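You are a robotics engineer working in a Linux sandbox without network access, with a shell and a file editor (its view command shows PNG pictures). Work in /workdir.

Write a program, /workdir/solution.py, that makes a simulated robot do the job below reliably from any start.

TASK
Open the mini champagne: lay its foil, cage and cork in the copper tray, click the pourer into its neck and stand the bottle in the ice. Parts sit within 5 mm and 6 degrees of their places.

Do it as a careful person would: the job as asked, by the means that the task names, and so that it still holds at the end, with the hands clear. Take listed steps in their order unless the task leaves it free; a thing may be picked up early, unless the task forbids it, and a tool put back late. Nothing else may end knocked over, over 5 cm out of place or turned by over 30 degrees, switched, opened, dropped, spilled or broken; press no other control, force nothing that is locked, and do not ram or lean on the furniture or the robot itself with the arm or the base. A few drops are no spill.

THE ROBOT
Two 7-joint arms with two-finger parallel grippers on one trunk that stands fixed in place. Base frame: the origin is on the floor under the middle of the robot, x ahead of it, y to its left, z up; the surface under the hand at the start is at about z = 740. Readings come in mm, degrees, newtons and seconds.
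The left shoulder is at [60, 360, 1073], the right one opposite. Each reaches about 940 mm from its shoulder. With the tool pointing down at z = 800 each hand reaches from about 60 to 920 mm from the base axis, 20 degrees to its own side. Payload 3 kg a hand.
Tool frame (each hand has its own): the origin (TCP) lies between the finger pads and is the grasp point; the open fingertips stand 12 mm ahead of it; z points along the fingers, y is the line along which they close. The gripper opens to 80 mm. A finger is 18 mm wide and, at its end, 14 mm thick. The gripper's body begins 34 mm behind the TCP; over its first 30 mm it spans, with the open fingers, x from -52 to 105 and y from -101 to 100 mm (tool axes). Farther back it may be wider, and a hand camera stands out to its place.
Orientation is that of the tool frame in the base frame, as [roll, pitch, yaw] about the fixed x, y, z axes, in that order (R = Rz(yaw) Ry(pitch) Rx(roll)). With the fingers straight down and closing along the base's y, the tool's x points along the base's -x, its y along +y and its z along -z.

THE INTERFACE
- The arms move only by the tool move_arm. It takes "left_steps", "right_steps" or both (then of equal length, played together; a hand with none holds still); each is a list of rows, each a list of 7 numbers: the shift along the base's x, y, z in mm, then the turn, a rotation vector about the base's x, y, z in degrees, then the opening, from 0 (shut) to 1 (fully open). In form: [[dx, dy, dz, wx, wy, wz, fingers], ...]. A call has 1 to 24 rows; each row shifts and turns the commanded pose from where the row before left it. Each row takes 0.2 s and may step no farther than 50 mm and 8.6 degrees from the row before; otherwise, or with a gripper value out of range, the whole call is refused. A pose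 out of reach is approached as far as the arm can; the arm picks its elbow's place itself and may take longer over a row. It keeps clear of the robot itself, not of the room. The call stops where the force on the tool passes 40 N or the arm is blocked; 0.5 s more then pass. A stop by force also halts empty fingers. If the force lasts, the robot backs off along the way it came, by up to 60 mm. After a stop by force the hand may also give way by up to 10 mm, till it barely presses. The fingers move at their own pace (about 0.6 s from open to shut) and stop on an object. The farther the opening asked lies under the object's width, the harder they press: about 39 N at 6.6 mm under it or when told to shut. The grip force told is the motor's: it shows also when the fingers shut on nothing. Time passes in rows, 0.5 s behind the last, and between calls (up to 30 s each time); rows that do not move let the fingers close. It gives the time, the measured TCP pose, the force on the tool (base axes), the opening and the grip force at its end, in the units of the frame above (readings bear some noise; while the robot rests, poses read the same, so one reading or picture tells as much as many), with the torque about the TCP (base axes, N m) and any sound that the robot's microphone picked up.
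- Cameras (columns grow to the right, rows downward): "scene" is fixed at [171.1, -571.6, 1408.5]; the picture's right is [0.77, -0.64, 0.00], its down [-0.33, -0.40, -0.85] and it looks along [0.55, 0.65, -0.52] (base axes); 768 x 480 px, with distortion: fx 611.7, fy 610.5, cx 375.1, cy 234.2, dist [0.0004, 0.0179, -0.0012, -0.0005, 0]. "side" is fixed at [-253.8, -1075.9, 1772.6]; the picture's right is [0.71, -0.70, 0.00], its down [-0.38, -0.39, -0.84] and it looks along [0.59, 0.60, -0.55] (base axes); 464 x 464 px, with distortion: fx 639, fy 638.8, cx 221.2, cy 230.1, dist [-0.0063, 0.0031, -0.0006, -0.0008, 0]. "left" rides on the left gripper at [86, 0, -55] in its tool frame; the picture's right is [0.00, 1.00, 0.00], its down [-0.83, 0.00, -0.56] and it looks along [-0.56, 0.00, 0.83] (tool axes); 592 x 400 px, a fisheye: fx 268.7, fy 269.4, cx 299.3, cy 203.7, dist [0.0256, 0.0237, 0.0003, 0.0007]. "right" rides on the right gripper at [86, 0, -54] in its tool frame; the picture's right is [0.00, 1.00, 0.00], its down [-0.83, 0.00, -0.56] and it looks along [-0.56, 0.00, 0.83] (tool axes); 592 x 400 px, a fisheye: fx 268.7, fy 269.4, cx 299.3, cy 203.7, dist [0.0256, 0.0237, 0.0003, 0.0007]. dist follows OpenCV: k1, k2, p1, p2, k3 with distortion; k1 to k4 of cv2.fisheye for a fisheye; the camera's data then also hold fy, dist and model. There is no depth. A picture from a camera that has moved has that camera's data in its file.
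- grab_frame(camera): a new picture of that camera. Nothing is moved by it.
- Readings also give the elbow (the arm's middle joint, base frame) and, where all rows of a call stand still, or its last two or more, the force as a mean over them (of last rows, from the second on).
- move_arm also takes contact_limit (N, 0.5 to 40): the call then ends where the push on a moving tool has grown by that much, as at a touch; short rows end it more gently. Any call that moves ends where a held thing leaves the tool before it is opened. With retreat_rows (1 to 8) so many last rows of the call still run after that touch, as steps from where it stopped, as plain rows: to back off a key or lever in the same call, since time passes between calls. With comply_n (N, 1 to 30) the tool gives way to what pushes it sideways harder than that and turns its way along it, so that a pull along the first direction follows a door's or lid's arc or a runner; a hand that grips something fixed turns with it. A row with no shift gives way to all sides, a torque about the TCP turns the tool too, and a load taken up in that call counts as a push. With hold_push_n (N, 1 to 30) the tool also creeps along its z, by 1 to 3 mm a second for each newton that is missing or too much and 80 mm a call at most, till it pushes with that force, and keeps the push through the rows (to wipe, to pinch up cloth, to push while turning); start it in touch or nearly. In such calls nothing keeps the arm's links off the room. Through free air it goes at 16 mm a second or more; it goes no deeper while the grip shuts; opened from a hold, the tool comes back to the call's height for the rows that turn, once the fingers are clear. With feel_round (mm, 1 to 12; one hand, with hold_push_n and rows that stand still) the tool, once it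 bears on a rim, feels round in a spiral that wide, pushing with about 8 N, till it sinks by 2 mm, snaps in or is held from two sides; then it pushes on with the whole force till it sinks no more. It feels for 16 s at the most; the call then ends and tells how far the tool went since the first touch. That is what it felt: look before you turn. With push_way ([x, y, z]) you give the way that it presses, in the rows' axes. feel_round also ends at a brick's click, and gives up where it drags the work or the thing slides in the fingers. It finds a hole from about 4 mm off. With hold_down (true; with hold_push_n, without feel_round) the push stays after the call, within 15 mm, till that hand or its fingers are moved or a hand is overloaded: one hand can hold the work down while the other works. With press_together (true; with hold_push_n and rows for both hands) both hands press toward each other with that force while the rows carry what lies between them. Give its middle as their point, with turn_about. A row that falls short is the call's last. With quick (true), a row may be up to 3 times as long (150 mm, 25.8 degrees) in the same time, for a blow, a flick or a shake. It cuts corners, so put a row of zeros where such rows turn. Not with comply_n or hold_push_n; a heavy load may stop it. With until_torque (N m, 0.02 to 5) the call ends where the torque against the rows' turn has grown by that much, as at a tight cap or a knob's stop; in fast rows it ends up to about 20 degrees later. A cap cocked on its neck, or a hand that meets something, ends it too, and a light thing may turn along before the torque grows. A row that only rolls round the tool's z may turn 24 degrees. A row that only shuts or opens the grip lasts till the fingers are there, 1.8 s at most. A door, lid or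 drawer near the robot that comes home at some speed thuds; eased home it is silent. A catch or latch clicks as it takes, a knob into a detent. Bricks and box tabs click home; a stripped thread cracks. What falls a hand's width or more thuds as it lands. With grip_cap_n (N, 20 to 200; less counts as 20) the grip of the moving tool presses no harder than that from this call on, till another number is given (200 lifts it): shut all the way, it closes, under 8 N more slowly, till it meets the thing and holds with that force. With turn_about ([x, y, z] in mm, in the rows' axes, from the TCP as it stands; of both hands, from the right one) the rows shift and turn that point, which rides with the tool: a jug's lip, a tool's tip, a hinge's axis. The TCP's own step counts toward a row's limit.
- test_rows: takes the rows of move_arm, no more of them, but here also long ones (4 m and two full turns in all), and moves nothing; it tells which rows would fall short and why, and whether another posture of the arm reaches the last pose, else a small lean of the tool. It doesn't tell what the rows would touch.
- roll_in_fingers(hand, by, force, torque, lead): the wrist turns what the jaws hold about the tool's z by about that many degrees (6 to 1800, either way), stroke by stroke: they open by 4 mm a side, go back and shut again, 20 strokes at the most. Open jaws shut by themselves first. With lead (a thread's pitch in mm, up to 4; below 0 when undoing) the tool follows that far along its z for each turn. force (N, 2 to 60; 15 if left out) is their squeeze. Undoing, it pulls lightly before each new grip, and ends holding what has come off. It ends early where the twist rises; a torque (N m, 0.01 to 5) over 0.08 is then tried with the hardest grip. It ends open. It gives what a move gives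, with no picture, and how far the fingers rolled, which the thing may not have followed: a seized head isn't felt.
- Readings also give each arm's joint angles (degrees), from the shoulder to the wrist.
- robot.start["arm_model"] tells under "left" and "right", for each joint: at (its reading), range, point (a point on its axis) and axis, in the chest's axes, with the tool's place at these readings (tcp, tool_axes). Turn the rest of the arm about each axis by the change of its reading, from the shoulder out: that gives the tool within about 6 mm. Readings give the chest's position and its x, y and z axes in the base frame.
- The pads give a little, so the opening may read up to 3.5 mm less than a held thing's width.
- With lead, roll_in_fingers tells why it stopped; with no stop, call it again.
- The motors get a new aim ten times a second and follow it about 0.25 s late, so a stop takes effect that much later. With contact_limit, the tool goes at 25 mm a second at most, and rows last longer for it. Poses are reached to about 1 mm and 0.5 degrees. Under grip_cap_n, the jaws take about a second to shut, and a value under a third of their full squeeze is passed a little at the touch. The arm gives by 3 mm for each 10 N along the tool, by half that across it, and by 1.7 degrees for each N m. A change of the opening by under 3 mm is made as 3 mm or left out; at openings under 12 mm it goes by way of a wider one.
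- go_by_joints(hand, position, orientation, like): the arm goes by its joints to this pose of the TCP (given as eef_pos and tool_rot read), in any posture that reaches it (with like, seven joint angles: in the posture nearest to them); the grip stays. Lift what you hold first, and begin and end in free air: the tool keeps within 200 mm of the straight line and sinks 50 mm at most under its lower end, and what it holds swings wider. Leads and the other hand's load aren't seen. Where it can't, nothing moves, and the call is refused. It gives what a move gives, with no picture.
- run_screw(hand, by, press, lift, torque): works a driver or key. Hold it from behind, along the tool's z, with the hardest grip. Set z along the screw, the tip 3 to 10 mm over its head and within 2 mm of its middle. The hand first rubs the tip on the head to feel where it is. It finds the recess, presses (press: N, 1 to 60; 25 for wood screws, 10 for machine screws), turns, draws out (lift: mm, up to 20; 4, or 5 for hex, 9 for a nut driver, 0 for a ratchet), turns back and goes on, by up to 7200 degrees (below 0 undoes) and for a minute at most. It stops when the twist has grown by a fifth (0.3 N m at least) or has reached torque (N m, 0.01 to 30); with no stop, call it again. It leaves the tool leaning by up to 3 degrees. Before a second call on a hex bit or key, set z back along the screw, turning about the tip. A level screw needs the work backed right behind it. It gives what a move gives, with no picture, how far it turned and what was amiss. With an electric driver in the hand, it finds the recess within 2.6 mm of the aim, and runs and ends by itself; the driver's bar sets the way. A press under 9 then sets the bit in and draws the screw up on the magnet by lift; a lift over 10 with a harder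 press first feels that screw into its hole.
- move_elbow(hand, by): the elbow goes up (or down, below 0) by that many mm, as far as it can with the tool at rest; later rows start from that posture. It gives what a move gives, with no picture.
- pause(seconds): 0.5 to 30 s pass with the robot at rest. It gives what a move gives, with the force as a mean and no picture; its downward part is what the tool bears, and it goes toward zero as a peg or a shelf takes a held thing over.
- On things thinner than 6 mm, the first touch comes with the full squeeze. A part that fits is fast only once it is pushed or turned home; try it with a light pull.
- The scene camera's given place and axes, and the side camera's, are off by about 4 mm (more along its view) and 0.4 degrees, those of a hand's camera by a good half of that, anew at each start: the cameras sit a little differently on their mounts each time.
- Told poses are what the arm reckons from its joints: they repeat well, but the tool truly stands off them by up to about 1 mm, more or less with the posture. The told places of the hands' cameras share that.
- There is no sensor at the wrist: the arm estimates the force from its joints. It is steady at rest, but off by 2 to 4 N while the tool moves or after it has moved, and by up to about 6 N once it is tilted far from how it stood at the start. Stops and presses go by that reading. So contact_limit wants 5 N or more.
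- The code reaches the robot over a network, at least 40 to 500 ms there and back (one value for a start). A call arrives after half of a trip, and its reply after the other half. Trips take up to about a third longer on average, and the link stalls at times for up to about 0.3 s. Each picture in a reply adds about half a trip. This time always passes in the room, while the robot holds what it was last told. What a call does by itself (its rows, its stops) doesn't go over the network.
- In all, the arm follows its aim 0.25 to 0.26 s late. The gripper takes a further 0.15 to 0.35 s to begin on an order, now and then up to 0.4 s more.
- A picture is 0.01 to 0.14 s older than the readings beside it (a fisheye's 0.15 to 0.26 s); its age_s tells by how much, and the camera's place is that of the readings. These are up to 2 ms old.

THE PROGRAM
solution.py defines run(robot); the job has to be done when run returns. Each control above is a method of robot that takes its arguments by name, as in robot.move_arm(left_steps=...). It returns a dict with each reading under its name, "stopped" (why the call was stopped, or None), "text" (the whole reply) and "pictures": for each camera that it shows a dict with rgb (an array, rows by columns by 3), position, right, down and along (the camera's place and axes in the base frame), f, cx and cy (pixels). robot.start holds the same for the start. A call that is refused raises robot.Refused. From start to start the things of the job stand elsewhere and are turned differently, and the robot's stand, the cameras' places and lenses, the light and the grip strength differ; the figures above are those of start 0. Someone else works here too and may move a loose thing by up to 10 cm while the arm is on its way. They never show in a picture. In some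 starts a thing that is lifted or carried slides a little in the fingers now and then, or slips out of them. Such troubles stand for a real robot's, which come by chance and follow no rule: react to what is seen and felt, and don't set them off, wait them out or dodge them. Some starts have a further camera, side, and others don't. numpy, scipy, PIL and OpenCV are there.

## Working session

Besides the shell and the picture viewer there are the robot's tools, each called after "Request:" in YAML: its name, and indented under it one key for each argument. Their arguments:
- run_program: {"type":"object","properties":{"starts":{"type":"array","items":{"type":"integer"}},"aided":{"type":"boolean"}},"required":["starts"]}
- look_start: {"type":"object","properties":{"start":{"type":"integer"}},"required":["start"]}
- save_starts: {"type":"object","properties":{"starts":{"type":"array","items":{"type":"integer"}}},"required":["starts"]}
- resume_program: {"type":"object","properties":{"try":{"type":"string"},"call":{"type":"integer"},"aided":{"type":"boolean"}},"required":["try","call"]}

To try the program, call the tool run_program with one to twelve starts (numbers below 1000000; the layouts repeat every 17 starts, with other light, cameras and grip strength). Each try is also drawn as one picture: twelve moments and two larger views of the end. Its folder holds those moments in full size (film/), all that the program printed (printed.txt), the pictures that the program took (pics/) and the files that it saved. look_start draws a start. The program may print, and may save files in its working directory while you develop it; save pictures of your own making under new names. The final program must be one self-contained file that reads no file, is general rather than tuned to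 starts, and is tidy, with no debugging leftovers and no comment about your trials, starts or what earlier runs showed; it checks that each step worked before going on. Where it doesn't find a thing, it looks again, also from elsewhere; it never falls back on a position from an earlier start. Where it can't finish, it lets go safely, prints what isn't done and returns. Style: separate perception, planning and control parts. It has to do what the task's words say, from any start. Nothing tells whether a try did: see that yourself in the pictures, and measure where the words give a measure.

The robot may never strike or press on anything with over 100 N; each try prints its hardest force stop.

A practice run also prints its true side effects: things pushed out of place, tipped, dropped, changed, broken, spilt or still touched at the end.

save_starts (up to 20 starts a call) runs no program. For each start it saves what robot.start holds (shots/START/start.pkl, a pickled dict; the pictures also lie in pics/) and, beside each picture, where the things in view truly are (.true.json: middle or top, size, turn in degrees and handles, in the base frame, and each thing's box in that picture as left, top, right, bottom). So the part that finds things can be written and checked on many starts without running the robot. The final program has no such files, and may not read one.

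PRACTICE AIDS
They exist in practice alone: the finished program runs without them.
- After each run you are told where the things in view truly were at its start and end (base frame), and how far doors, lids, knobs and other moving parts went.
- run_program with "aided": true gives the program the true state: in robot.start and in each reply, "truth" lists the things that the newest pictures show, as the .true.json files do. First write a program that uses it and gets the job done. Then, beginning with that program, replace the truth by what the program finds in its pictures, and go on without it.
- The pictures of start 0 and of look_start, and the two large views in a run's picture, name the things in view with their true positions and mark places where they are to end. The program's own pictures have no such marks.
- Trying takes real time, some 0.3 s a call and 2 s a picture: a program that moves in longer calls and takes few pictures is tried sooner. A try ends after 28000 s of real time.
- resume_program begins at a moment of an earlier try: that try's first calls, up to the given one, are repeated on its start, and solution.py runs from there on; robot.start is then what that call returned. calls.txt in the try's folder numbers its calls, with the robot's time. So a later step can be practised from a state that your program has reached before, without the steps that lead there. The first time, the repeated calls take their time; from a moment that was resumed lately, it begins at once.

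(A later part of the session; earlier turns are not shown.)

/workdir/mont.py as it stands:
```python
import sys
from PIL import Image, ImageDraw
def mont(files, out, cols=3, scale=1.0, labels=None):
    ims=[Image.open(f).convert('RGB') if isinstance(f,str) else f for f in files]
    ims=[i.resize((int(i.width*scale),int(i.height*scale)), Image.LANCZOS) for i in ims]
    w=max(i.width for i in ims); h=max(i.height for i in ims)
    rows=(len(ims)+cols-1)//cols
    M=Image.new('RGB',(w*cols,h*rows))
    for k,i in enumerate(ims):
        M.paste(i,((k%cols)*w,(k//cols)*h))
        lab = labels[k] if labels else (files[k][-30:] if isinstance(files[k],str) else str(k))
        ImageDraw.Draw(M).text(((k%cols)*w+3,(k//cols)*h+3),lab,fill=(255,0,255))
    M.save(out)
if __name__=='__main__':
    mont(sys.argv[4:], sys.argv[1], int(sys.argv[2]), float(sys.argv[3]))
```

```bash
cd /workdir; cat src/c_see.py | head -c 29000
```

```text
# ======================================================================================
# Perception
# ======================================================================================

PAINTS = ('copper', 'cork', 'gold', 'foil', 'red', 'ice', 'glass', 'dark', 'light', 'busy', 'label')
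LENS_FIELD = 60.0       # half the angle of the lens's picture circle
RING = towards(np.arange(0.0, 360.0, 7.5))
HEADINGS = np.arange(0.0, 360.0, 10.0)
CELL = 10.0
AREA_X, AREA_Y = np.arange(150, 1100, CELL), np.arange(-700, 550, CELL)
AREA = lattice(AREA_X, AREA_Y, [TABLE])      # the part of the table's plane that the arms could reach


def ramp(value, zero, one):
    return np.clip((value - zero) / (one - zero), 0, 1)


def blurred(image, sigma):
    return cv2.GaussianBlur(image, (0, 0), sigma)


def sort_colours(image):
    """How well each pixel of a white-balanced picture matches each paint."""
    hue, saturation, value = cv2.split(cv2.cvtColor(blurred(image, 0.7), cv2.COLOR_RGB2HSV))

    def tint(middle, width, least):
        return ramp(np.abs(wrap(hue - middle)), 1.25 * width, 0.75 * width) * ramp(saturation, 0.6 * least, 1.2 * least)

    level = np.log(value + 0.02)
    dark = ramp(level, np.log(0.45), np.log(0.17))
    busy = ramp(blurred(np.abs(level - blurred(level, 2)), 4), 0.012, 0.035)
    label = tint(38, 16, 0.12) * ramp(saturation, 0.45, 0.35) * (1 - dark)
    cork = tint(28, 7, 0.32)
    gold = np.maximum(tint(44, 9, 0.3), 0.5 * cork)     # where gold mirrors copper it looks like cork
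    foil = np.maximum(gold, tint(31, 11, 0.36))
    glass = np.maximum(tint(120, 45, 0.09), 0.7 * dark)
    return np.dstack([tint(11, 10, 0.24), cork, gold, foil, tint(356, 10, 0.45), tint(208, 18, 0.1) * (1 - dark), glass, dark,
                      ramp(level, np.log(0.35), np.log(0.9)), busy, label])


class View:
    """A picture from a hand's fisheye camera. `blockers` are the solids that may hide things in it."""

    def __init__(self, picture, mount_error=Pose(), blockers=()):
        axes = np.array([picture[key] for key in ('right', 'down', 'along')], float).T
        self.pose = Pose(picture['position'], Rotation.from_matrix(axes).as_matrix()) @ mount_error
        self.eye = self.pose.at
        self.focal = np.array([picture['f'], picture['fy']])
        self.centre = np.array([picture['cx'], picture['cy']])
        self.angles = np.linspace(0, np.pi, 1000)
        self.spans = self.angles * np.polyval([*picture['dist'][3::-1], 1], np.minimum(self.angles, 1.3) ** 2)
        image = np.asarray(picture['rgb'], np.float32) / 255
        self.size = np.array(image.shape[1::-1])
        middling = image[::4, ::4][np.abs(image[::4, ::4].mean(-1) - 0.55) < 0.33]
        self.image = image / np.median(middling / middling.mean(-1, keepdims=True), axis=0)
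        self.paints = sort_colours(self.image)
        # One ray for each block of 4 x 4 pixels, and how far the camera sees along it.
        blocks = (np.dstack(np.meshgrid(*[np.arange(1.5, n + 1, 4) for n in self.size], indexing='ij')) - self.centre) / self.focal
        angle = np.interp(np.linalg.norm(blocks, axis=-1, keepdims=True), self.spans, self.angles)
        self.rays = np.dstack([unit(blocks) * np.sin(angle), np.cos(angle)]) @ self.pose.axes.T
        self.sight = np.where(np.degrees(angle[..., 0]) < LENS_FIELD, np.inf, 0)
        self.sight = self.behind(blockers).sight

    def behind(self, solids, blank=False):
        """This view with more solids in the way; with `blank`, their pixels show nothing at any distance."""
        view = copy(self)
        view.sight = self.sight.copy()
        for solid in solids:
            way, size = solid.pose.at - self.eye, np.linalg.norm(solid.half) + solid.pad
            aimed = (self.rays @ way > np.sqrt(max(way @ way - size * size, 0))) | (way @ way < size * size)
            entry = solid.entry(self.eye, self.rays[aimed])
            view.sight[aimed] = np.minimum(view.sight[aimed], np.where(blank & np.isfinite(entry), 0, entry))
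        return view

    def project(self, points):
        local = self.pose.local(points)
        off = np.hypot(local[..., 0], local[..., 1]) + 1e-9
        span = np.interp(np.arctan2(off, local[..., 2]), self.angles, self.spans)
        return local[..., :2] * (span / off)[..., None] * self.focal + self.centre

    def index(self, pixels):
        return np.moveaxis(np.clip(np.rint(pixels), 0, self.size - 1).astype(int), -1, 0)

    def shows(self, points, pixels):
        u, v = self.index(pixels)
        inside = (np.minimum(u, v) > 2) & (u < self.size[0] - 3) & (v < self.size[1] - 3)
        return inside & (np.linalg.norm(points - self.eye, axis=-1) < self.sight[u // 4, v // 4])

    def paint(self, pixels, paints):
        u, v = self.index(pixels)
        return self.paints[v, u, paints]

    def read(self, points, paints):
        """The match with the paints at these points (zero if hidden), and which points are in sight."""
        pixels = self.project(points)
        shown = self.shows(points, pixels)
        return self.paint(pixels, paints) * shown, shown

    def colours(self, pixels):
        return cv2.remap(self.image, pixels.astype(np.float32), None, cv2.INTER_LINEAR, borderMode=cv2.BORDER_REPLICATE)


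class Appearance:
    """What a thing looks like.

    `probes` gives points that should show their paint (marked 1) and points that should not (0);
    `outline` gives points on its edges, with the edge's direction, the outward direction and the paint.
    """

    def match(self, poses, views):
        """From 0 to 1: how well the views show the thing at each of these poses."""
        sums = np.zeros((2, len(poses), 2))
        for view in views:
            points, paints, wanted = self.probes(poses, view.eye)
            sums += np.array(view.read(points, paints)) @ np.stack([wanted / wanted.sum(), (1 - wanted) / (1 - wanted).sum()], 1)
        inside, outside = (sums[0] / np.maximum(sums[1], (0.5, 0.2))).T
        return inside - outside

    def share_shown(self, pose, view):
        points, paints, wanted = self.probes(pose[None], view.eye)
        return view.read(points, paints)[1][0, wanted > 0].mean()

    def search(self, poses, views, step, swing=0.0):
        """The best matching pose near any of the given ones, and its match."""
        poses = poses[np.argsort(-self.match(poses, views))[:12]]
        moves = lattice((0, -1, 1), (0, -1, 1), (0, -1, 1) if swing else (0,))
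        for scale in (0.6, 0.4, 0.25, 0.15):
            pivots = poses.place(self.pivot[None])
            near = Pose(pivots + moves * (step, step, 0) * scale, about(UP, moves[:, 2] * swing * scale))
            near = near @ poses[:, None].shifted(-pivots)
            values = self.match(near.flat(), views).reshape(len(poses), -1)
            poses = near[np.arange(len(poses)), values.argmax(1)]
        return poses[values.max(1).argmax()], values.max()

    def fit(self, pose, views, spread, frame=np.eye(3), blurs=(5, 2.5, 1.2, 0.8)):
        """The pose whose outline lies on the edges in the views, and the share of it that found an edge.

        `spread` tells how far the pose may be off, in shifts along and turns about the axes of `frame`.
        """
        pivot = pose.place(self.pivot[None])[0]
        stiffness, change = np.asarray(spread, float) ** -2, np.zeros(6)

        def posed(by):
            return Pose(pivot + by[..., :3] @ frame.T, turn(by[..., 3:] @ frame.T)) @ pose.shifted(-pivot)

        for blur in blurs:
            offsets = np.arange(-3 * blur - 4, 3 * blur + 4.1, 0.5)
            variants = posed(change + np.vstack([np.zeros(6), 0.1 * np.eye(6)]))
            slopes, strength = map(np.concatenate, zip(*[self.edges(variants, view, offsets, blur) for view in views]))
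            step = np.zeros(6)
            for _ in range(12):
                weights = strength * np.exp(-0.5 * ((offsets - (slopes @ step)[:, None]) / blur) ** 2)
                mass = weights.sum(1)
                trust, aim = mass / (mass + 0.6), weights @ offsets / (mass + 1e-9)
                pull = slopes.T * trust / (blur * blur * max(len(mass) / 60, 1))
                step = np.linalg.solve(pull @ slopes + np.diag(stiffness), pull @ aim - stiffness * change)
            change += step
        return posed(change), np.sum(mass > 0.3) / max(len(mass), 20)

    def edges(self, variants, view, offsets, blur):
        """For each outline point: how the variants move it, and the edge strength across it."""
        points, along, outward, paints = self.outline(variants[0], view.eye)
        places = variants[0].place(points)
        pixels = view.project(places)
        shown = view.shows(places, pixels)
        if not shown.any():
            return np.zeros((0, 6)), np.zeros((0, len(offsets)))
        points, along, outward, paints, pixels = (a[shown] for a in (points, along, outward, paints, pixels))
        ahead, aside = (view.project(variants[0].place(points + 0.2 * way)) - pixels for way in (along, outward))
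        across = unit(ahead)[:, ::-1] * (1, -1)
        across *= np.sign(np.sum(across * aside, 1, keepdims=True))
        slopes = np.sum((view.project(variants[1:].place(points)) - pixels) * across, -1).T / 0.1
        profile = pixels[:, None] + offsets[:, None] * across[:, None]
        contrast = np.linalg.norm(gaussian_filter1d(view.colours(profile), max(1.4, blur / 1.5), axis=1, order=1), axis=2)
        inner, outer = (view.paint(profile + side * across[:, None], paints[:, None]) for side in (-2.2, 2.2))
        strength = contrast * ramp(inner - outer, 0.05, 0.45)
        return slopes, (strength / (strength.max(1, keepdims=True) + 0.005)) ** 2


def spread_over(weights, count):
    """Flat indices of so many cells of a grid, spread over it as the weights say."""
    rows = np.cumsum(weights.sum(1) + 1e-9)
    rows = np.searchsorted(rows / rows[-1], (np.arange(count) + 0.5) / count)
    columns = np.cumsum(weights[rows] + 1e-9, axis=1)
    shares = (np.arange(1, count + 1) * 0.618) % 1
    return rows * weights.shape[1] + np.argmax(columns > shares[:, None] * columns[:, -1:], axis=1)


class RoundAppearance(Appearance):
    """A turned shape, of which only the part above the height `above` counts."""
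    INSIDE, OUTSIDE = 48, 30

    def __init__(self, shape, above=0.0):
        self.shape, self.above = shape, above
        self.pivot = UP * (above + shape.length) / 2
        self.paints = np.array([PAINTS.index(paint) if paint else -1 for paint in shape.paints])

    def paint_at(self, heights):
        return self.paints[np.searchsorted(self.shape.heights, heights) - 1]

    def solid_at(self, points, margin=0.0):
        radii = np.interp(points[..., 2], self.shape.heights, self.shape.radii, 0, 0)
        return (self.paint_at(points[..., 2]) >= 0) & (level_distance(points, 0) < radii - margin)

    @cache
    def marks_from(self, slant, distance):
        """Points on the shape and just beside it, with their paints, as seen from this far off its axis."""
        cell, reach = max(1.0, self.shape.length / 80), self.shape.length / 2 + self.shape.radius
        grid = [np.arange(-half, half, cell) for half in (1.2 * reach, 1.5 * self.shape.radius + 6, reach)]
        points = lattice(*grid).reshape(*map(len, grid), 3)[:, :, ::-1]
        points[..., :2] *= 1 - points[..., 2:] / distance
        points = points @ about(EY, slant).T + self.pivot
        solid = self.solid_at(points)
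        covered = solid.any(-1)
        beyond, nearest = distance_transform_edt(~covered, return_indices=True)
        depth = solid.argmax(-1)[tuple(nearest)]
        marks = np.take_along_axis(points, depth[..., None, None], 2)[:, :, 0]
        heights = marks[tuple(nearest)][..., 2]
        paints = self.paint_at(heights)
        # Shiny surfaces, and glass most of all, show their own colour only where they face the camera.
        facing = 1 / np.hypot(1, np.hypot(*np.gradient(blurred(depth.astype(float), 1))))
        telling = facing * np.where(np.isin(paints, [PAINTS.index('glass'), PAINTS.index('dark')]), 0.4, 1)
        zones = ((telling * (distance_transform_edt(covered) * cell > 2.5), self.INSIDE),
                 (np.abs(beyond * cell - 4.5) < cell, self.OUTSIDE))
        chosen = np.concatenate([spread_over(weights * (heights > self.above), count) for weights, count in zones])
        return marks.reshape(-1, 3)[chosen], paints.ravel()[chosen]

    def probes(self, poses, eye):
        sight = eye - poses.place(self.pivot[None])[:, 0]
        side = unit(np.cross(poses.z, sight))
        facing = Pose(poses.at, np.stack([np.cross(side, poses.z), side, poses.z], -1))
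        slants = 10 * np.rint(angle_between(poses.z, unit(sight)) / 10)
        lengths = np.clip(np.rint(2 * np.linalg.norm(sight, axis=1) / self.shape.length) / 2, 1, 3)
        kinds, kind = np.unique(np.stack([slants, lengths * self.shape.length], 1), axis=0, return_inverse=True)
        marks, paints = map(np.array, zip(*[self.marks_from(*each) for each in kinds]))
        return facing.place(marks[kind]), paints[kind], np.repeat([1.0, 0.0], (self.INSIDE, self.OUTSIDE))

    def outline(self, pose, eye):
        eye, shape = pose.local(eye), self.shape
        heights = np.concatenate([[0], shape.heights, [shape.length]])
        radii = np.concatenate([[0], shape.radii, [0]])
        paints = np.concatenate([self.paints[:1], self.paints[:-1], self.paints[-2:-1]])
        out, up = unit(np.stack([np.diff(heights), -np.diff(radii)], 1)).T
        limit = (out * radii[:-1] + up * (heights[:-1] - eye[2]))
        facing = np.outer(out, RING @ eye) > limit[:, None]
        edges = []
        for i in np.flatnonzero(paints >= 0):
            ends = [(radii[j], heights[j]) for j in (i, i + 1)]
            slant = np.subtract(*ends[::-1])
            if abs(limit[i]) < out[i] * np.hypot(*eye[:2]):
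                spread = np.degrees(np.arccos(limit[i] / (out[i] * np.hypot(*eye[:2]))))
                count = int(np.linalg.norm(slant) // 2) + 1
                for way in towards(bearing(eye) + np.array([-spread, spread])):
                    for radius, height in ends[0] + np.outer((np.arange(count) + 0.5) / count, slant):
                        edges.append((way * radius + UP * height, unit(way * slant[0] + UP * slant[1]), way * out[i] + UP * up[i], paints[i]))
            for (radius, height), other, sign in zip(ends, (i - 1, i + 1), (-1, 1)):
                if radius:
                    away = unit(sign * slant)
                    for way in RING[facing[i] & (~facing[other] | (paints[other] != paints[i]))][::2 if radius < 16 else 1]:
                        edges.append((way * radius + UP * height, np.cross(UP, way), way * away[0] + UP * away[1], paints[i]))
        points, along, outward, paints = map(np.array, zip(*edges))
        sights = points + unit(eye - points) * np.linspace(2, 1.2 * shape.length, 40)[:, None, None]
        keep = ~self.solid_at(sights, 0.3).any(0) & (points[:, 2] >= self.above)
        # At its rim, glass mirrors what is behind it, and so looks slimmer than it is.
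        points[(paints == PAINTS.index('glass')) & (level_distance(points, 0) > 22) & (points[:, 2] > 3), :2] *= 0.92
        return points[keep], along[keep], outward[keep], paints[keep]


def edge(start, end, outward, paint, spacing):
    """Rows of point, direction, outward direction and paint along a straight edge."""
    start, end = np.array(start, float), np.array(end, float)
    count = max(int(np.linalg.norm(end - start) / spacing), 1)
    return [(start + (end - start) * (i + 0.5) / count, unit(end - start), np.array(outward, float), PAINTS.index(paint))
            for i in range(count)]


class EdgedAppearance(Appearance):
    """A thing whose edges are the same from wherever it is seen."""

    def __init__(self, edges, pivot, margin, extra=()):
        self.edges_, self.pivot = tuple(map(np.array, zip(*edges))), np.array(pivot, float)
        self.marks = [(point + side * margin * outward, paint, side < 0)
                      for point, _, outward, paint in edges[::3] for side in (-1, 1)] + list(extra)

    def probes(self, poses, eye):
        points, paints, wanted = map(np.array, zip(*self.marks))
        return poses.place(points), paints, 1.0 * wanted

    def outline(self, pose, eye):
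        return self.edges_


def pad_appearance(mount):
    """The dark pads of the fully open fingers, in the tool's frame."""
    edges = []
    for side in (1, -1):
        for start, end, outward in (((8.8, 42, 9.9), (8.8, 48.6, 9.9), UP), ((8.8, 49.6, 8.9), (8.8, 49.6, -3.6), EY),
                                    ((6.8, 48.6, -5.2), (-7.8, 48.6, -5.2), EY), ((-8.8, 47.6, -5.2), (-8.8, 41.5, -5.2), -UP)):
            edges += edge(*np.array([start, end, outward]) * (1, side, 1), 'dark', 0.8)
    return EdgedAppearance(edges, mount, 1.0)


def calibrate_camera(picture, tool):
    """How a hand's camera sits off its told place, from where it sees the hand's own pads."""
    view = View(picture)
    pads = pad_appearance(tool.local(view.eye))
    guesses = tool @ Pose(lattice(*[np.arange(-10.0, 10.1)] * 3))
    points, _, outward, _ = pads.edges_
    inner, outer = (view.colours(view.project(guesses.place(points + side * outward))).mean(-1) + 0.02 for side in (-0.9, 0.9))
    best = ramp(np.log(outer / inner), 0.05, 0.4).sum(1).argmax()
    seen, _ = pads.fit(guesses[best], [view], (3, 3, 3, 0.2, 0.2, 0.2), tool.axes, (2, 1.2, 0.8))
    return view.pose.inverse() @ tool @ seen.inverse() @ view.pose


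class TrayAppearance(Appearance):
    """The tray's rim and the bucket's lip: of each, the outer and the inner side's section (outward, up)."""
    pivot = np.array([TRAY.bucket_x, 0, 0])
    rim = [(-2.4, 2), (0.2, 17.5), (0.1, 20.3)], [(-3, 19.5), (-7.8, 4.5)]
    lip = [(62.8, 96.4)], [(59.4, 96)]

    def __init__(self):
        corners = np.repeat(np.array([(1, 1), (-1, 1), (-1, -1), (1, -1)]) * (TRAY.half - TRAY.corner), 4, axis=0)
        angles = (np.arange(4)[:, None] * 90 + np.arange(0, 91, 30)).ravel()
        track = [(*corner, 0, angle) for corner, angle in zip(corners, angles)]
        for a, b, angle in zip(corners[3::4], np.roll(corners, -4, 0)[::4], angles[3::4]):
            track += [(*point, 0, angle) for point in np.linspace(a, b, int(np.linalg.norm(b - a) / 7))[1:-1]]
        self.normals = towards(np.array(track)[:, 3])
        self.track = np.array(track)[:, :3] + TRAY.corner * self.normals
        marks = {('ice', 1): self.pivot + 46 * RING[::4] + 88 * UP, ('ice', 0): self.pivot + 74 * RING[::6] + 96 * UP,
                 ('dark', 1): lattice((30, 70, 110), (-52, 0, 52), (TRAY.floor,)),
                 ('copper', 1): (self.track - 2 * self.normals + 12 * UP)[::4],
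                 ('dark', 0): (self.track + 20 * self.normals)[1::8], ('copper', 0): (self.track + 12 * self.normals + 9 * UP)[::8]}
        self.marks = [(point, PAINTS.index(paint), wanted) for (paint, wanted), points in marks.items() for point in points]

    probes = EdgedAppearance.probes

    def outline(self, pose, eye):
        eye, edges = pose.local(eye), []
        bucket = drum(59, 0, TRAY.bucket_top, x=TRAY.bucket_x)
        for track, normals, widening, sections in ((self.track, self.normals, np.sign(self.normals.round(3)), self.rim),
                                                   (self.pivot, RING, RING, self.lip)):
            for section, sign in zip(map(np.array, sections), (1, -1)):
                points = track + section[:, :1, None] * widening + section[:, 1:, None] * UP
                lean = sign * np.sum((points - eye) * normals, -1) / (eye[2] - points[..., 2])
                points = points[lean.argmax(0), np.arange(len(normals))]
                hidden = bucket.entry(eye, unit(points - eye)) < np.linalg.norm(points - eye, axis=1)
                keep = ~hidden if sections is self.rim else lean[0] > -0.2
                edges.append((points[keep], np.cross(UP, normals)[keep], sign * normals[keep], np.zeros(keep.sum(), int)))
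        return tuple(map(np.concatenate, zip(*edges)))

    def guesses(self, views):
        ice = sum(view.read(AREA[:, None] + 46 * RING[::4] + 88 * UP, PAINTS.index('ice'))[0].sum(1) for view in views)
        return (Pose(AREA[np.argsort(-ice)[:30], None], about(UP, HEADINGS)) @ Pose(-self.pivot)).flat()


def leaflet_appearance():
    """The leaflet's light, printed face against the table; the origin is under its lower edge."""
    half, slope = LEAFLET.half_width, LEAFLET.slope
    edges = edge((-half, 0, 3), (half, 0, 3), -slope, 'light', 7)
    for side in (-half, half):
        edges += edge((side, 0, 3), side * EX + 3 * UP + 150 * slope, np.sign(side) * EX, 'light', 7)
    face = [(x * EX + up * slope, PAINTS.index('busy'), 1) for x, up in lattice(np.linspace(-170, 170, 6), (50, 130, 210))]
    return EdgedAppearance(edges, (0, 0, 0), 11, face)


@cache
def appearance_of(shape, above=0.0):
    return TrayAppearance() if shape is TRAY else leaflet_appearance() if shape is LEAFLET else RoundAppearance(shape, above)


def plain_surface(view, seeds):
    """For each point of AREA: 1 if the view shows the plain surface that the seeds lie on, -1 if not, 0 if hidden."""
    level = np.log(blurred(view.image, 1.2) + 0.02)
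    plain = (np.hypot(*np.gradient(level.mean(2))) < 0.02) & (np.ptp(level, axis=2) < 0.16)
    _, patches = cv2.connectedComponents(cv2.erode(plain.astype(np.uint8), np.ones((3, 3))), connectivity=4)
    points = np.vstack([seeds, AREA])
    pixels = view.project(points)
    shown, (u, v) = view.shows(points, pixels), view.index(pixels)
    patch, level = patches[v, u] * shown, level[v, u].mean(-1)
    sown = np.flatnonzero(patch[:len(seeds)])
    if len(sown) < 8:
        return np.zeros(len(AREA))
    unusual = np.abs(level - np.median(level[sown]))
    same = np.isin(patch, patch[sown][unusual[sown] < 0.15]) & (unusual < 0.45)
    return np.where(same, 1, -1 * shown)[len(seeds):]


def label_evidence(pose, view):
    """For each degree round the bottle: above zero where the view shows the label, below where it shows glass."""
    normals = towards(np.arange(360.0))
    points = pose.place((BOTTLE.radius * normals[:, None] + np.outer(LABEL_HEIGHTS, UP)).reshape(-1, 3))
    label, shown = (a.reshape(360, -1) for a in view.read(points, PAINTS.index('label')))
    eye = pose.local(view.eye)
    facing = normals @ unit(eye * (1, 1, 0)) - BOTTLE.radius / np.hypot(*eye[:2])
    face_on = 0.05 * ramp(facing, 0.25, 0.6) + ramp(facing, 0.6, 0.9) ** 2
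    side_on = ramp(angle_between(unit(eye - UP * np.mean(LABEL_HEIGHTS)), UP), 22, 45)
    return face_on * side_on * ramp(np.linalg.norm(eye), 120, 300) * np.mean(2 * label - shown, 1)


def resting_poses(shape, middles, ground):
    """The ways in which a loose part may rest with its middle over these points: a stack for each way."""
    lying = about(UP, HEADINGS[::2]) @ about(EY, 90)
    return [shape.resting(middles[:, None], axes, ground[:, None]).flat() for axes in (np.eye(3)[None], HEAD_DOWN[None], lying)]


class Scene:
    """What is known of the things and of the table."""
    FOUND = 0.45    # the least match at which a thing counts as seen

    def __init__(self):
        self.poses = {}     # of the things that stand by themselves
        self.bases = {FOIL: BOTTLE, CAGE: BOTTLE, CORK: BOTTLE, POURER: STAND}
        self.sightings = {}
        self.label = np.zeros(360)
        self.bare = np.zeros(len(AREA))

    def whole(self, thing):
        return self.bases.get(thing, thing)

    def pose(self, thing):
        base = self.whole(thing)
        return self.poses[base] @ Pose(UP * SEATS.get((thing, base), 0))

    def shape(self, thing):
        return dressed(thing, tuple(part for part, base in self.bases.items() if base is thing))

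    def solids(self, *without):
        things = [t for t in (*self.poses, *self.bases) if self.whole(t) in self.poses and not {t, self.whole(t)} & {*without}]
        return [solid.moved(self.pose(thing)) for thing in things for solid in thing.solids]

    def put(self, thing, pose):
        """Notes that a thing has come to stand somewhere else."""
        self.take(thing)
        self.poses[thing] = pose

    def take(self, thing):
        self.label *= 0.1 if thing is BOTTLE else 1
        self.sightings.pop(self.whole(thing), None)
        self.bases.pop(thing, None)
        self.poses.pop(thing, None)

    def seat(self, part, base):
        self.take(part)
        self.bases[part] = base

    def settled(self, shape, pose):
        """The pose at which a thing comes to rest that is let go at this one."""
        if shape in (TRAY, LEAFLET, STAND):
            return Pose((*pose.at[:2], TABLE), about(UP, pose.yaw))
        tilt, tilts = angle_between(pose.z, UP), np.array((0, 180, *shape.tilts))
        rest = tilts[np.argmin(np.abs(tilts - tilt) + 15 * (tilts % 180 == 0))]
        centre = shape.middle(pose) if rest % 180 else pose.at + pose.z * shape.length * (rest > 0)
        return shape.resting(centre, about(unit(np.cross(UP, pose.z)), rest - tilt) @ pose.axes, self.ground(centre[None])[0])

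    def misplacement(self, thing):
        """How far the farther end of a thing is from where it belongs in the tray."""
        ends = np.outer((0, thing.length), UP)
        return level_distance(self.pose(thing).place(ends), (self.pose(TRAY) @ IN_TRAY[thing]).place(ends)).max() + 50 * (
            self.pose(thing).z @ IN_TRAY[thing].z < 0.9)

    def label_is_clear(self):
        """Whether an edge of the label has been seen squarely, so that the bottle's turn is well known."""
        beside = np.arange(4, 14)
        return max(min(self.label[edge - side * beside].mean(), -self.label[edge + side * beside].mean())
                   for edge, side in zip(LABEL_EDGES, (-1, 1))) > 0.2

    def ground(self, points):
        """The height of what a part would rest on at these points."""
        local = self.poses[TRAY].local(points)
        in_tray = np.all(np.abs(local[:, :2]) < TRAY.half, axis=1)
        off = level_distance(local, (TRAY.bucket_x, 0, 0))
        return TABLE + np.select([off < TRAY.well_radius - 8, off < TRAY.bucket_radius - 8, in_tray], [TRAY.well_floor, TRAY.ice, TRAY.floor])

    def table(self):
        """Where in AREA the table is known to be, as a grid."""
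        table = binary_closing(self.bare.reshape(len(AREA_X), -1) > 0)
        shadowed = TRAY.solids[1].moved(self.poses[TRAY]).distance(AREA) < 60
        return table | (binary_fill_holes(table) & shadowed.reshape(table.shape))

    def room(self, without):
        """For each point of AREA: how far it is from the table's edge and from anything else on the table."""
        room = distance_transform_edt(self.table()).ravel() * CELL
        for solid in self.solids(without):
            room = np.minimum(room, solid.distance(AREA + 10 * UP))
        return room

    def clutter_distance(self):
        """For each point of AREA: how far it is from whatever stands behind the bare part of the table."""
        table = self.table()
        return distance_transform_edt(table | ~np.maximum.accumulate(table, axis=0)).ravel() * CELL

    def map_table(self, view):
        tray = appearance_of(TRAY)
        seeds = self.poses[TRAY].place(tray.track + 30 * tray.normals)
        self.bare += plain_surface(view.behind(self.solids()), seeds)
        for thing, pose in self.poses.items():
            footprint = np.min([solid.distance(pose.local(AREA)) for solid in thing.solids], axis=0)
            self.bare[footprint < 18] = 1

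    def in_sight(self, thing, view):
        view = view.behind(self.solids(thing))
        return appearance_of(self.shape(thing)).share_shown(self.poses[thing], view) > 0.55

    def refine(self, thing, pose, views, above=0.0):
        if thing in (TRAY, LEAFLET):
            spread = (4, 4, 0.7, 0.1, 0.1, 2)
        elif thing in (BOTTLE, STAND):
            spread = (4, 4, 0.7, 0.4, 0.4, 0.001)
        else:
            spread = (4, 4, 0.7, 0.5, 0.5, 0.001) if abs(pose.z[2]) > 0.7 else (4, 4, 0.7, 0.001, 8, 8)
        frame = np.eye(3) if abs(pose.z[2]) > 0.7 else about(UP, bearing(pose.z))
        return appearance_of(self.shape(thing), above).fit(pose, views, spread, frame)

    def confirm(self, thing, view):
        """Measures a thing at about its known place. False if it is not there."""
        appearance, known = appearance_of(self.shape(thing)), self.settled(thing, self.poses[thing])
        view = view.behind(self.solids(thing))
        swing = 4 if thing in (TRAY, LEAFLET) else 20 if abs(known.z[2]) < 0.7 else 0
        pose, match = appearance.search(known.shifted(lattice(*[(0, -5, 5, -10, 10)] * 2, [0])), [view], 5, swing)
        if match < self.FOUND:
            return False
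        pose, _ = self.refine(thing, pose, [view])
        earlier = self.sightings.get(thing, [])[-2:] if pose.near(known, 5, 12) else []
        if earlier:
            pose, _ = self.refine(thing, known, 
```

```bash
cd /workdir; cat src/c_see.py | tail -c +29001; cat dev/tail.py; cat build.sh lg.sh; cat dev/ed.py
```

```text
earlier + [view])
        self.note(thing, pose, earlier + [view])
        return True

    def note(self, thing, pose, views):
        known = self.poses.get(thing)
        moved = known is None or not pose.near(known, 12, 6)
        if thing is TRAY and known is not None and moved:
            for other in [t for t in IN_TRAY if t in self.poses and self.ground(self.poses[t].at[None])[0] > TABLE]:
                self.put(other, pose @ known.inverse() @ self.poses[other])
        if thing is BOTTLE:
            self.label = self.label * (0.02 if moved else 1) + sum(label_evidence(pose, view) for view in views[0 if moved else -1:])
            stripe = ramp(np.abs(wrap(np.arange(360) - np.mean(LABEL_EDGES))) - np.ptp(LABEL_EDGES) / 2, 2, -2)
            score = np.array([self.label @ np.roll(stripe, shift) for shift in range(360)])
            best = towards(np.arange(360.0)[score > score.max() - 0.002 * np.ptp(score) - 1e-9])
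            shift = int(np.rint(bearing(best.sum(0))))
            pose, self.label = pose @ Pose(axes=about(UP, shift)), np.roll(self.label, -shift)
        else:
            pose = self.settled(thing, pose)
        self.poses[thing], self.sightings[thing] = pose, views

    def find(self, thing, views):
        """Looks for a thing anywhere in the views. False if it is not seen."""
        appearance = appearance_of(self.shape(thing))
        clear = [view.behind(self.solids(thing, TRAY), blank=True).behind(self.solids(thing)) for view in views]
        if thing is TRAY:
            ways = [(appearance.guesses(views), 10)]
        elif thing is LEAFLET:
            around = AREA[::2][np.abs(level_distance(AREA[::2], self.poses[TRAY].at) - 205) < 125]
            around = around[np.rint(around[:, 0] / CELL) % 2 == 0]
            facing = bearing(around - self.poses[TRAY].at)[:, None] - 90 + np.arange(-60, 61, 8)
            ways = [(Pose(around[:, None], about(UP, facing)).flat(), 8)]
        elif thing in (BOTTLE, STAND):
            ways = [(Pose(AREA), 0)]
        else:
            middles = (AREA[:, None] + lattice(*[(0, CELL / 2)] * 2, [0])).reshape(-1, 3)
            ground = self.ground(middles)
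            probes = middles[:, None] + (ground[:, None] - TABLE + np.array([14, 30]))[..., None] * UP
            paint = PAINTS.index(thing.paints[-1])
            likely = np.argsort(-sum(view.read(probes, paint)[0].max(1) for view in clear))[:600]
            ways = list(zip(resting_poses(thing, middles[likely], ground[likely]), (0, 0, 20)))
        found = []
        for guesses, swing in ways:
            pose, match = appearance.search(guesses, clear, 22 if thing is LEAFLET else CELL, swing)
            if match > self.FOUND:
                pose, support = self.refine(thing, pose, clear)
                if support > 0.4:
                    found.append((support + appearance.match(pose[None], clear)[0], pose))
        if found:
            self.note(thing, max(found, key=lambda way: way[0])[1], [view.behind(self.solids(thing)) for view in views])
        return bool(found)

    def is_seated(self, part, base, view):
        """Whether the view shows a part on this base rather than the base without it."""
        others = tuple(other for other, under in self.bases.items() if under is base and other is not part)
        view, above = view.behind(self.solids(base, part)), SEATS[part, base] - 3
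        on, off = (appearance_of(dressed(base, parts), above).match(self.poses[base][None], [view])[0] for parts in (others + (part,), others))
        return on > off


# ---- dev tail (not part of the final program)
import time as _t, pickle as _pk, traceback as _tb
np.set_printoptions(precision=1, suppress=True, linewidth=200)
_NAMES = {'chiller tray': 'tray', 'mini champagne bottle': 'bottle', 'gold foil': 'foil', 'wire cage': 'cage', 'small cork': 'cork', 'copper pourer': 'pourer', 'bottle leaflet': 'leaflet'}
_S = dict(n=0, pics=0, truth={}, job=None, t0=_t.process_time(), log=open('log.txt', 'w'), snaps=[])
def _log(*a):
    print(*a, file=_S['log'], flush=True)
def _desc(t):
    h = bearing(t.axes[:, 1]) - 90
    return f"{t.at} h{wrap(h):.0f} t{np.degrees(np.arctan2(t.z @ towards(h), -t.z[2])):.0f} l{np.degrees(np.arcsin(t.axes[2, 1])):.0f}"
def _truth(r):
    for t in r.get('truth') or []:
        _S['truth'][_NAMES.get(t['name'], t['name'])] = t
_S['last'] = {}
def _watch(r):
    job = _S['job']
    for t in r.get('truth') or []:
        if t['name'] not in _NAMES: continue
        n = _NAMES[t['name']]; c = np.array(t['centre'], float)
        if n in ('foil', 'cage', 'cork') and any(p.name == n for p in job.scene.bases): continue
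        hands = [h for h in (job.left, job.right) if h.load and h.load.shape.name == n and h.holding]
        if not hands and n == 'pourer' and job.right.load and job.right.load.shape.name == 'bottle': hands = [job.right]
        if hands: key = (hands[0].side, id(hands[0].load)); v = hands[0].tool.local(c)
        else: key = None; v = c
        old = _S['last'].get(n)
        if old and old[0] == key and np.linalg.norm(v - old[1]) < 2: continue
        if old and old[0] == key: _log(f"    !! {n} {'SLID in ' + key[0] if key else 'MOVED'} by {v - old[1]} now {c} yaw {t.get('yaw')} tilt {t.get('tilt')}")
        _S['last'][n] = key, v
_call = Rig.call
def _c(self, control, **a):
    _S['n'] += 1
    try: r = _call(self, control, **a)
    except Setback as e: _log('  REFUSED', control, e); raise
    _watch(self.reading)
    if control != 'pause':
        side = a.get('hand') or ('left' if 'left_steps' in a else 'right'); R = self.reading; h = getattr(_S['job'], side)
        opts = {k: v for k, v in a.items() if k not in ('left_steps', 'right_steps', 'hand', 'position', 'orientation', 'like', 'push_way')}
        _log(f"  #{_S['n']} {R['time']:.0f}s {side[0]} {'J' if 'hand' in a else len(a[side + '_steps'])} {opts or ''} {_desc(h.tool)} F{h.read('force')} w{h.width} q{h.joints.round().astype(int)}",
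             f"dq{np.abs(h.joints - a['like']).max():.0f}" if 'like' in a else '', r or '', *[l for l in R['text'].splitlines() if l.startswith('heard')])
    return r
Rig.call = _c
def _p(self, camera):
    self.call('pause', seconds=0.5); _S['n'] += 1; _S['pics'] += 1
    r = self.robot.grab_frame(camera=camera); _S['truth'] = {}; _truth(r); job = _S['job']; h = getattr(job, camera); sc = job.scene
    _log(f"  #{_S['n']} picture {_S['pics']} {camera}")
    def P(p): return (np.array(p.at), np.array(p.axes))
    _S['snaps'].append(dict(n=_S['n'], side=camera, reading={k: v for k, v in self.reading.items() if k != 'pictures'}, mount=P(h.mount_error), truth=dict(_S['truth']),
        poses={k.name: P(v) for k, v in sc.poses.items()}, bases={k.name: v.name for k, v in sc.bases.items()}, bare=sc.bare.astype(np.int8),
        load=h.load and (h.load.shape.name, P(h.load.held)), picture={k: v for k, v in r['pictures'][camera].items()}))
    return r['pictures'][camera]
Rig.picture = _p
def _err(thing, pose):
    t = _S['truth'].get('pourer' if thing is STAND else thing.name)
    if not t or thing is LEAFLET: return ''
    mid = pose.at if thing in (TRAY, STAND) else pose.at + pose.z * {'bottle': 190}.get(thing.name, getattr(thing, 'length', 0)) / 2
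    return f"ERR {mid - t['centre']} yaw {wrap(pose.yaw - t['yaw']):.1f} tilt {angle_between(pose.z, UP):.1f}/{t.get('tilt')}"
def _wrap(cls, name, show):
    f = getattr(cls, name)
    def g(self, *a, **k):
        t = _t.process_time()
        try: r = f(self, *a, **k)
        except (NoWay, Setback) as e: _log(f'    {name} raised {e!r} ({_t.process_time() - t:.1f}s)'); raise
        _log(f'    {name}', show(self, r, *a), f'({_t.process_time() - t:.1f}s)'); return r
    setattr(cls, name, g)
def _seen(s, r, thing, *a): return f"{thing.name} {r} " + (f"{s.poses[thing].at} y{s.poses[thing].yaw:.1f} z{s.poses[thing].z} {_err(thing, s.poses[thing])}" if r else '')
_wrap(Scene, 'confirm', _seen); _wrap(Scene, 'find', _seen)
_wrap(Scene, 'label_is_clear', lambda s, r: r)
_wrap(Hand, 'lower', lambda s, r, *a: f'{r:.1f}')
_wrap(Scene, 'misplacement', lambda s, r, thing: f'{thing.name} {r:.1f}')
_wrap(Job, 'approach', lambda s, r, hand, thing, plan: f"{thing.name} cost {r.cost:.1f} pick {_desc(r.pick)} anchor {r.goal and r.goal.anchor and r.goal.anchor.name}")
_wrap(Job, 'carry', lambda s, r, *a: _desc(r))
_wrap(Planner, 'journey', lambda s, r, *a: [len(l) if isinstance(l, list) else 'J' for l in r])
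_wrap(Planner, 'delivery', lambda s, r, *a: len(r[1]))
_init = Job.__init__
def _i(self, robot): _S['job'] = self; _init(self, robot); _truth(robot.start)
Job.__init__ = _i
_run = run
def run(robot):
    try: _run(robot)
    except Exception: _log(_tb.format_exc()); print(_tb.format_exc()[-900:])
    _pk.dump(dict(snaps=_S['snaps'], start={k: v for k, v in robot.start.items() if k != 'pictures'}), open('snaps.pkl', 'wb'))
    print(f"calls {_S['n']} pictures {_S['pics']} cpu {_t.process_time() - _S['t0']:.0f}s time {_S['job'].rig.reading['time']:.0f}s")
#!/bin/bash
# build.sh [dev]: concatenates src/*.py (and the dev tail) into solution.py
cd /workdir; cat src/*.py > solution.py; [ "$1" = dev ] && cat dev/tail.py >> solution.py; [ -n "$2" ] && cat "$2" >> solution.py
python -c "import ast;ast.parse(open('solution.py').read())" && wc -l solution.py
#!/bin/bash
# lg.sh RUN [from_line] : condensed log without plain moves
f=$(ls -d /workdir/runs/$1* | head -1)/log.txt
tail -n +${2:-1} $f | grep -v "picture\|journey \[\|delivery [0-9]" | grep -v "^  #.*\] *$" | grep -v "^  #.*dq[0-9] *$" | sed 's/ z\[[^]]*\]//; s/array//g; s/; the commanded pose.*one//; s/ q\[[^]]*\]//; s/(.\..s)$//; s/the force on the tool changed by as much as was asked/touch/; s/  */ /g' | cut -c1-170
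def sub(f,a,b,n=1):
    s=open(f).read(); assert s.count(a)>=1,(f,a); open(f,'w').write(s.replace(a,b) if n==0 else s.replace(a,b,n))
def cut(f,a,b,new):
    s=open(f).read(); i=s.index(a); j=s.index(b,i) if b else len(s); open(f,'w').write(s[:i]+new+s[j:])
A,K,S,P,C,J=['/workdir/src/'+n+'.py' for n in ('a_base','b_kit','c_see','d_plan','e_control','f_job')]
```

```bash
cd /workdir; cat dev/y20.py; ls dev; ls runs | tail -30; cat dev/wire.py
```

```text
def run(robot):
    def go(w, dz=0, n=1, **k):
        return robot.move_arm(right_steps=[[0, 0, dz, 0, 0, 0, w / 80]] * n, **k)
    def s(r): return f"{r['right_width']}/{r['right_grip_force']}"
    for w in (33, 32.4, 32):
        out = []
        for i in range(4):
            r0 = go(0, grip_cap_n=20)
            r = go(w); r2 = go(w, 0, 4)
            out.append(f"{s(r0)}>{s(r)}>{s(r2)}")
        print(w, *out)
    go(0)
    for i in range(8):
        r = go(0, 1.5, 2); print(s(r), r['right_eef_pos'][2], r['right_force'], 'pop' in r['text'])
        if 'pop' in r['text']: break
    print(s(go(32.4)))
    for i in range(6):
        r = go(32.4, 3, 3); print(s(r), r['right_eef_pos'][2], r['right_force'], 'pop' in r['text'], [(t['centre'], t.get('tilt')) for t in r['truth'] if 'foil' in t['name']])
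cal.pkl
camlib.py
cmp.py
col.py
dbg.py
ed.py
f1.py
f2.py
fing.py
fit0.py
hand.py
k1.py
k2.py
kin.py
lay.py
leaf.py
leaf2.py
lib.py
mount.py
p1.py
p2.py
p3.py
p4.py
p5.py
p6.py
prof.py
prof2.py
prof3.py
q1.py
q10.py
q11.py
q12.py
q13.py
q14.py
q15.py
q1all.sh
q2.py
q3.py
q4.py
q5.py
q6.py
q7.py
q8.py
q9.py
reach.py
room.py
score.py
sect.npy
sect.pkl
tail.py
v.py
v1.py
v2.py
v3.py
v4.py
w1.py
w10.py
w11.py
w12.py
w13.py
w14.py
w15.py
w2.py
w3.py
w4.py
w5.py
w6.py
w7.py
w8.py
w9.py
wire.py
x1.py
x2.py
x3.py
x4.py
x5.py
x6.py
x7.py
x8.py
x9.py
xlib.py
y1.py
y2.py
y20.py
y3.py
y4.py
y5.py
y6.py
034_start7
035_start13
036_start16
037_start16
038_start1
038_start13
038_start16
038_start4
038_start5
038_start7
039_start13
040_start110
040_start112
040_start113
040_start114
040_start116
040_start117
040_start119
040_start120
040_start121
040_start122
040_start125
040_start128
041_start117
042_start117
043_start117
044_start117
045_start119
046_start117
047_start119
exec(open('lib.py').read())
def cage_turn(view, pose, radius=15.2, low=3, high=29, d=3.0, shifts=(np.arange(-3.,3.1,1.5),(-0.7,0,0.7))):
    turns = np.arange(-36.0, 36.1)
    toward = unit((view.eye - pose.at) * (1, 1, 0))
    moves = lattice(*shifts) @ np.stack([toward, np.cross(UP, toward)])
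    legs = radius * towards(np.arange(45.0, 360, 90))[:, None] + np.outer(np.linspace(low, high, 20), UP)
    poses = (pose @ Pose(axes=about(UP, turns)))[:, None].shifted(moves).flat()
    points = poses.place(legs.reshape(-1, 3))
    pixels = view.project(points)
    across = unit(view.project(points + pose.z) - pixels)[..., ::-1] * (1, -1)
    level = np.log(blurred(view.image.mean(2), 0.8) + 0.05)
    on, a, b = (cv2.remap(level, (pixels + side * across).astype(np.float32), None, cv2.INTER_LINEAR) for side in (0, -d, d))
    ridge = np.maximum(np.minimum(on - a, on - b), np.minimum(a - on, b - on))
    shown = view.behind([drum(14, 26, 35).moved(pose)]).shows(points, pixels)
    score = (ramp(ridge, 0.03, 0.3) * shown).sum(1).reshape(len(turns), -1)
    best = score.max(1)
    return turns[best.argmax()], best.max(), np.median(best), moves[score.max(0).argmax()] @ np.stack([toward, np.cross(UP, toward)]).T
D=[]
for d in sorted(glob.glob('../runs/03[18]*')+glob.glob('../runs/040*')):
    run=(int(d[8:11]),int(d.split('start')[1]))
    try: S=rundata(run)['snaps']
    except Exception: continue
    for k in [k for k,x in enumerate(S) if x['load'] and x['load'][0]=='cage' and 'cage' in x['truth']][:1]:
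        s=snap(run,k+1); D.append((run,s.view,s.tool@s.held,s.truth['cage']))
for kw in ({},dict(radius=14.7),dict(radius=15.7),dict(d=2.2),dict(d=4),dict(shifts=(np.arange(-6.,3.1,1.5),(-1.4,-0.7,0,0.7,1.4)))):
    E=[];Q=[]
    for run,v,p,t in D:
        r=cage_turn(v,p,**kw); E.append(wrap(p.yaw+r[0]-t['yaw'])); Q.append(r[1]-r[2])
        if not kw: print(run,np.round(E[-1],1),'turn',r[0],np.round(r[1:3],1),r[3],t.get('tilt'),(t['centre']-CAGE.middle(p)).round(1))
    print(kw,np.round(E).astype(int),np.mean(E).round(1),np.std(E).round(1),np.min(Q).round(1),np.mean(Q).round(1))
```

```bash
cd /workdir; for d in runs/046* runs/047*; do echo $d; cat $d/printed.txt | head -40 | cut -c1-200; done; cat dev/lib.py
```

```text
runs/046_start117
33 34.2/19.5>34.6/9.3>34.6/9.1 34.2/19.6>34.6/8.9>34.6/8.9 34.2/19.3>34.6/9.1>34.6/8.9 34.2/18.6>34.6/8.3>34.6/8.5
32.4 34.2/19.5>34.6/11.8>34.6/12.3 34.2/19.4>34.6/12.4>34.6/12.5 34.2/19.5>34.6/12.7>34.6/12.3 34.2/19.4>34.6/12.7>34.6/12.5
32 34.2/20.2>34.6/12.5>34.6/11.8 34.2/19.5>34.6/12.4>34.6/12.1 34.2/19.5>34.6/12.5>34.6/12.4 34.2/19.9>34.6/12.0>34.6/12.4
34.2/19.7 943.5 [-2.5, 0.4, -4.4] False
34.2/19.4 945.5 [-1.5, 0.5, -10.8] False
34.2/20.0 949.8 [-1.9, -2.0, -7.9] True
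33.8/9.0
33.8/8.6 960.4 [-0.5, -0.5, -0.4] False [([579.0, 133.0, 949.0], 0)]
33.8/8.4 969.4 [-1.2, -0.2, -0.7] False [([579.0, 134.0, 958.0], 0)]
33.8/9.1 978.4 [-0.4, 0.7, -1.1] False [([579.0, 133.0, 967.0], 0)]
33.8/8.7 987.9 [-0.4, 0.3, -1.2] False [([579.0, 133.0, 977.0], 0)]
33.8/8.9 996.7 [-1.1, -0.1, -0.8] False [([579.0, 133.0, 985.0], 0)]
33.8/9.1 1005.6 [-0.2, -0.4, -1.1] False [([578.0, 133.0, 994.0], 0)]
runs/047_start119
33 34.1/19.6>34.3/9.7>34.3/9.2 34.1/20.3>34.3/9.5>34.3/9.7 34.1/20.6>34.3/9.2>34.3/9.2 34.1/20.8>34.3/9.3>34.3/9.2
32.4 34.1/20.7>34.1/13.2>34.1/12.8 34.1/20.9>34.1/13.2>34.1/13.0 34.1/21.2>34.1/13.1>34.1/13.1 34.1/21.1>34.1/13.1>34.1/13.0
32 34.1/21.0>34.1/13.9>34.1/13.3 34.1/21.2>34.1/13.5>34.1/13.6 34.1/20.6>34.1/13.1>34.1/12.9 34.1/21.1>34.1/12.9>34.1/12.6
34.1/20.9 944.0 [1.1, 0.6, -5.4] False
33.8/20.7 949.6 [0.6, 1.5, -1.2] True
34.1/8.8
34.1/9.1 957.6 [0.3, 0.5, -1.0] False [([578.0, 137.0, 947.0], 1)]
34.1/9.2 966.7 [1.3, -0.3, -0.2] False [([578.0, 137.0, 955.0], 1)]
34.1/9.0 975.9 [1.0, 0.3, -1.6] False [([577.0, 137.0, 965.0], 1)]
34.1/9.9 985.3 [1.2, 0.3, -1.0] False [([578.0, 137.0, 974.0], 1)]
34.1/9.5 993.5 [0.5, 0.5, -0.3] False [([578.0, 137.0, 982.0], 1)]
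34.1/9.5 1003.0 [1.2, -0.1, 0.5] False [([578.0, 137.0, 992.0], 1)]
# loads src/*.py as one namespace and adds drawing helpers
import sys,pickle,json,glob,time,os; sys.path.insert(0,'/workdir')
for _f in sorted(glob.glob('/workdir/src/*.py')): exec(compile(open(_f).read(),_f,'exec'))
from PIL import Image
from mont import mont
np.set_printoptions(precision=2,suppress=True,linewidth=200)
def start(s): return pickle.load(open(f'/workdir/shots/{s}/start.pkl','rb'))
def tool_of(st,h): return Pose(st[h+'_eef_pos'],Rotation.from_euler('xyz',st[h+'_tool_rot'],degrees=True).as_matrix())
def truth_of(s):
    T={}
    for c in ('right','left','scene','side'):
        try:
            for t in json.load(open(f'/workdir/shots/{s}/pics/000_{c}.true.json'))['things']: T[t['name']]=t
        except FileNotFoundError: pass
    return T
def pic_of(png):
    d=json.load(open(png[:-4]+'.json')); d['rgb']=np.array(Image.open(png).convert('RGB')); return d
def draw(v,sets,s=3,crop=True,pad=20,base=None):
    im=cv2.resize((np.clip(v.image if base is None else base,0,1)*255).astype(np.uint8),None,fx=s,fy=s,interpolation=cv2.INTER_CUBIC); U=[]
    for P,col in zip(sets,[(0,255,0),(255,0,255),(0,255,255),(255,0,0),(255,255,0),(0,0,255)]*5):
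        px=v.project(P); px=px[v.shows(P,px)]; uv=(px+.5)*s-.5; U.append(uv)
        for u in uv: cv2.circle(im,(int(round(u[0])),int(round(u[1]))),1,col,-1)
    U=np.concatenate(U)
    if crop and len(U): lo=np.maximum(U.min(0)-pad,0).astype(int); hi=(U.max(0)+pad).astype(int); im=im[lo[1]:hi[1],lo[0]:hi[0]]
    return Image.fromarray(im)
def outl(app,pose,v): return pose.place(app.outline(pose,v.eye)[0])
SHAPES={t.name:t for t in (TRAY,LEAFLET,STAND,BOTTLE,FOIL,CAGE,CORK,POURER)}
class Snap:
    """one picture of a run with the program's state before it"""
    def __init__(s,d,st):
        s.d=d; s.st=st; s.side=d['side']; r=d['reading']; s.tool=tool_of(r,s.side); s.width=r[s.side+'_width']; s.truth=d['truth']; s.n=d['n']
        o='left' if s.side=='right' else 'right'
        s.other=Arm(st,o).solids(np.array(r[o+'_joint angles']),r[o+'_width'])
        s.view=View(d['picture'],Pose(*d['mount']),hand_solids(s.tool,s.width)).behind(s.other)
        s.held=d['load'] and Pose(*d['load'][1]); s.load=d['load'] and SHAPES[d['load'][0]]
    def scene(s):
        sc=Scene(); sc.poses={SHAPES[k]:Pose(*v) for k,v in s.d['poses'].items()}; sc.bases={SHAPES[k]:SHAPES[v] for k,v in s.d['bases'].items()}; sc.bare=s.d['bare'].astype(float); return sc
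def rundir(n): return glob.glob(f'/workdir/runs/{n:03d}_*' if isinstance(n,int) else '/workdir/runs/%03d_start%d'%n)[0]
_RUNS={}
def rundata(n):
    if n not in _RUNS:
        if len(_RUNS)>2: _RUNS.clear()
        _RUNS[n]=pickle.load(open(rundir(n)+'/snaps.pkl','rb'))
    return _RUNS[n]
def snap(n,i): d=rundata(n); return Snap(d['snaps'][i-1],d['start'])
def scatter(sets,xr,yr,title='',size=(620,420),lines=()):
    im=np.full((size[1],size[0],3),255,np.uint8)
    def px(x,y): return np.stack([(np.asarray(x)-xr[0])/(xr[1]-xr[0])*size[0],(yr[1]-np.asarray(y))/(yr[1]-yr[0])*size[1]],-1).astype(int)
    for ax,r in enumerate((xr,yr)):
        st=next(s for s in (.25,.5,1,2,5,10,20,50,100) if (r[1]-r[0])/s<17)
        for v in np.arange(np.ceil(r[0]/st)*st,r[1],st):
            a,b=(px(v,yr[0]),px(v,yr[1])) if ax==0 else (px(xr[0],v),px(xr[1],v))
            cv2.line(im,tuple(map(int,a)),tuple(map(int,b)),(215,215,215) if v else (120,120,120),1); cv2.putText(im,f'{v:g}',(int(a[0])+2,int(a[1])-3),0,.38,(0,0,0))
    for (x,y),col in zip(sets,[(220,0,0),(0,0,220),(0,150,0),(200,120,0),(150,0,150),(0,160,160)]*9):
        for u in px(x,y): cv2.circle(im,tuple(map(int,u)),1,col,-1 if len(x)<1500 else 0) if len(x)<1500 else (0<=u[0]<size[0] and 0<=u[1]<size[1] and im.__setitem__((u[1],u[0]),col))
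    for x,y in lines: cv2.polylines(im,[px(x,y).astype(np.int32)],False,(0,0,0),1)
    cv2.putText(im,title,(60,14),0,.5,(0,0,0)); return Image.fromarray(im)
def all_snaps(runs):
    for run in runs:
        for i in range(3,len(rundata(run)['snaps'])+1): yield run,i,snap(run,i)
```

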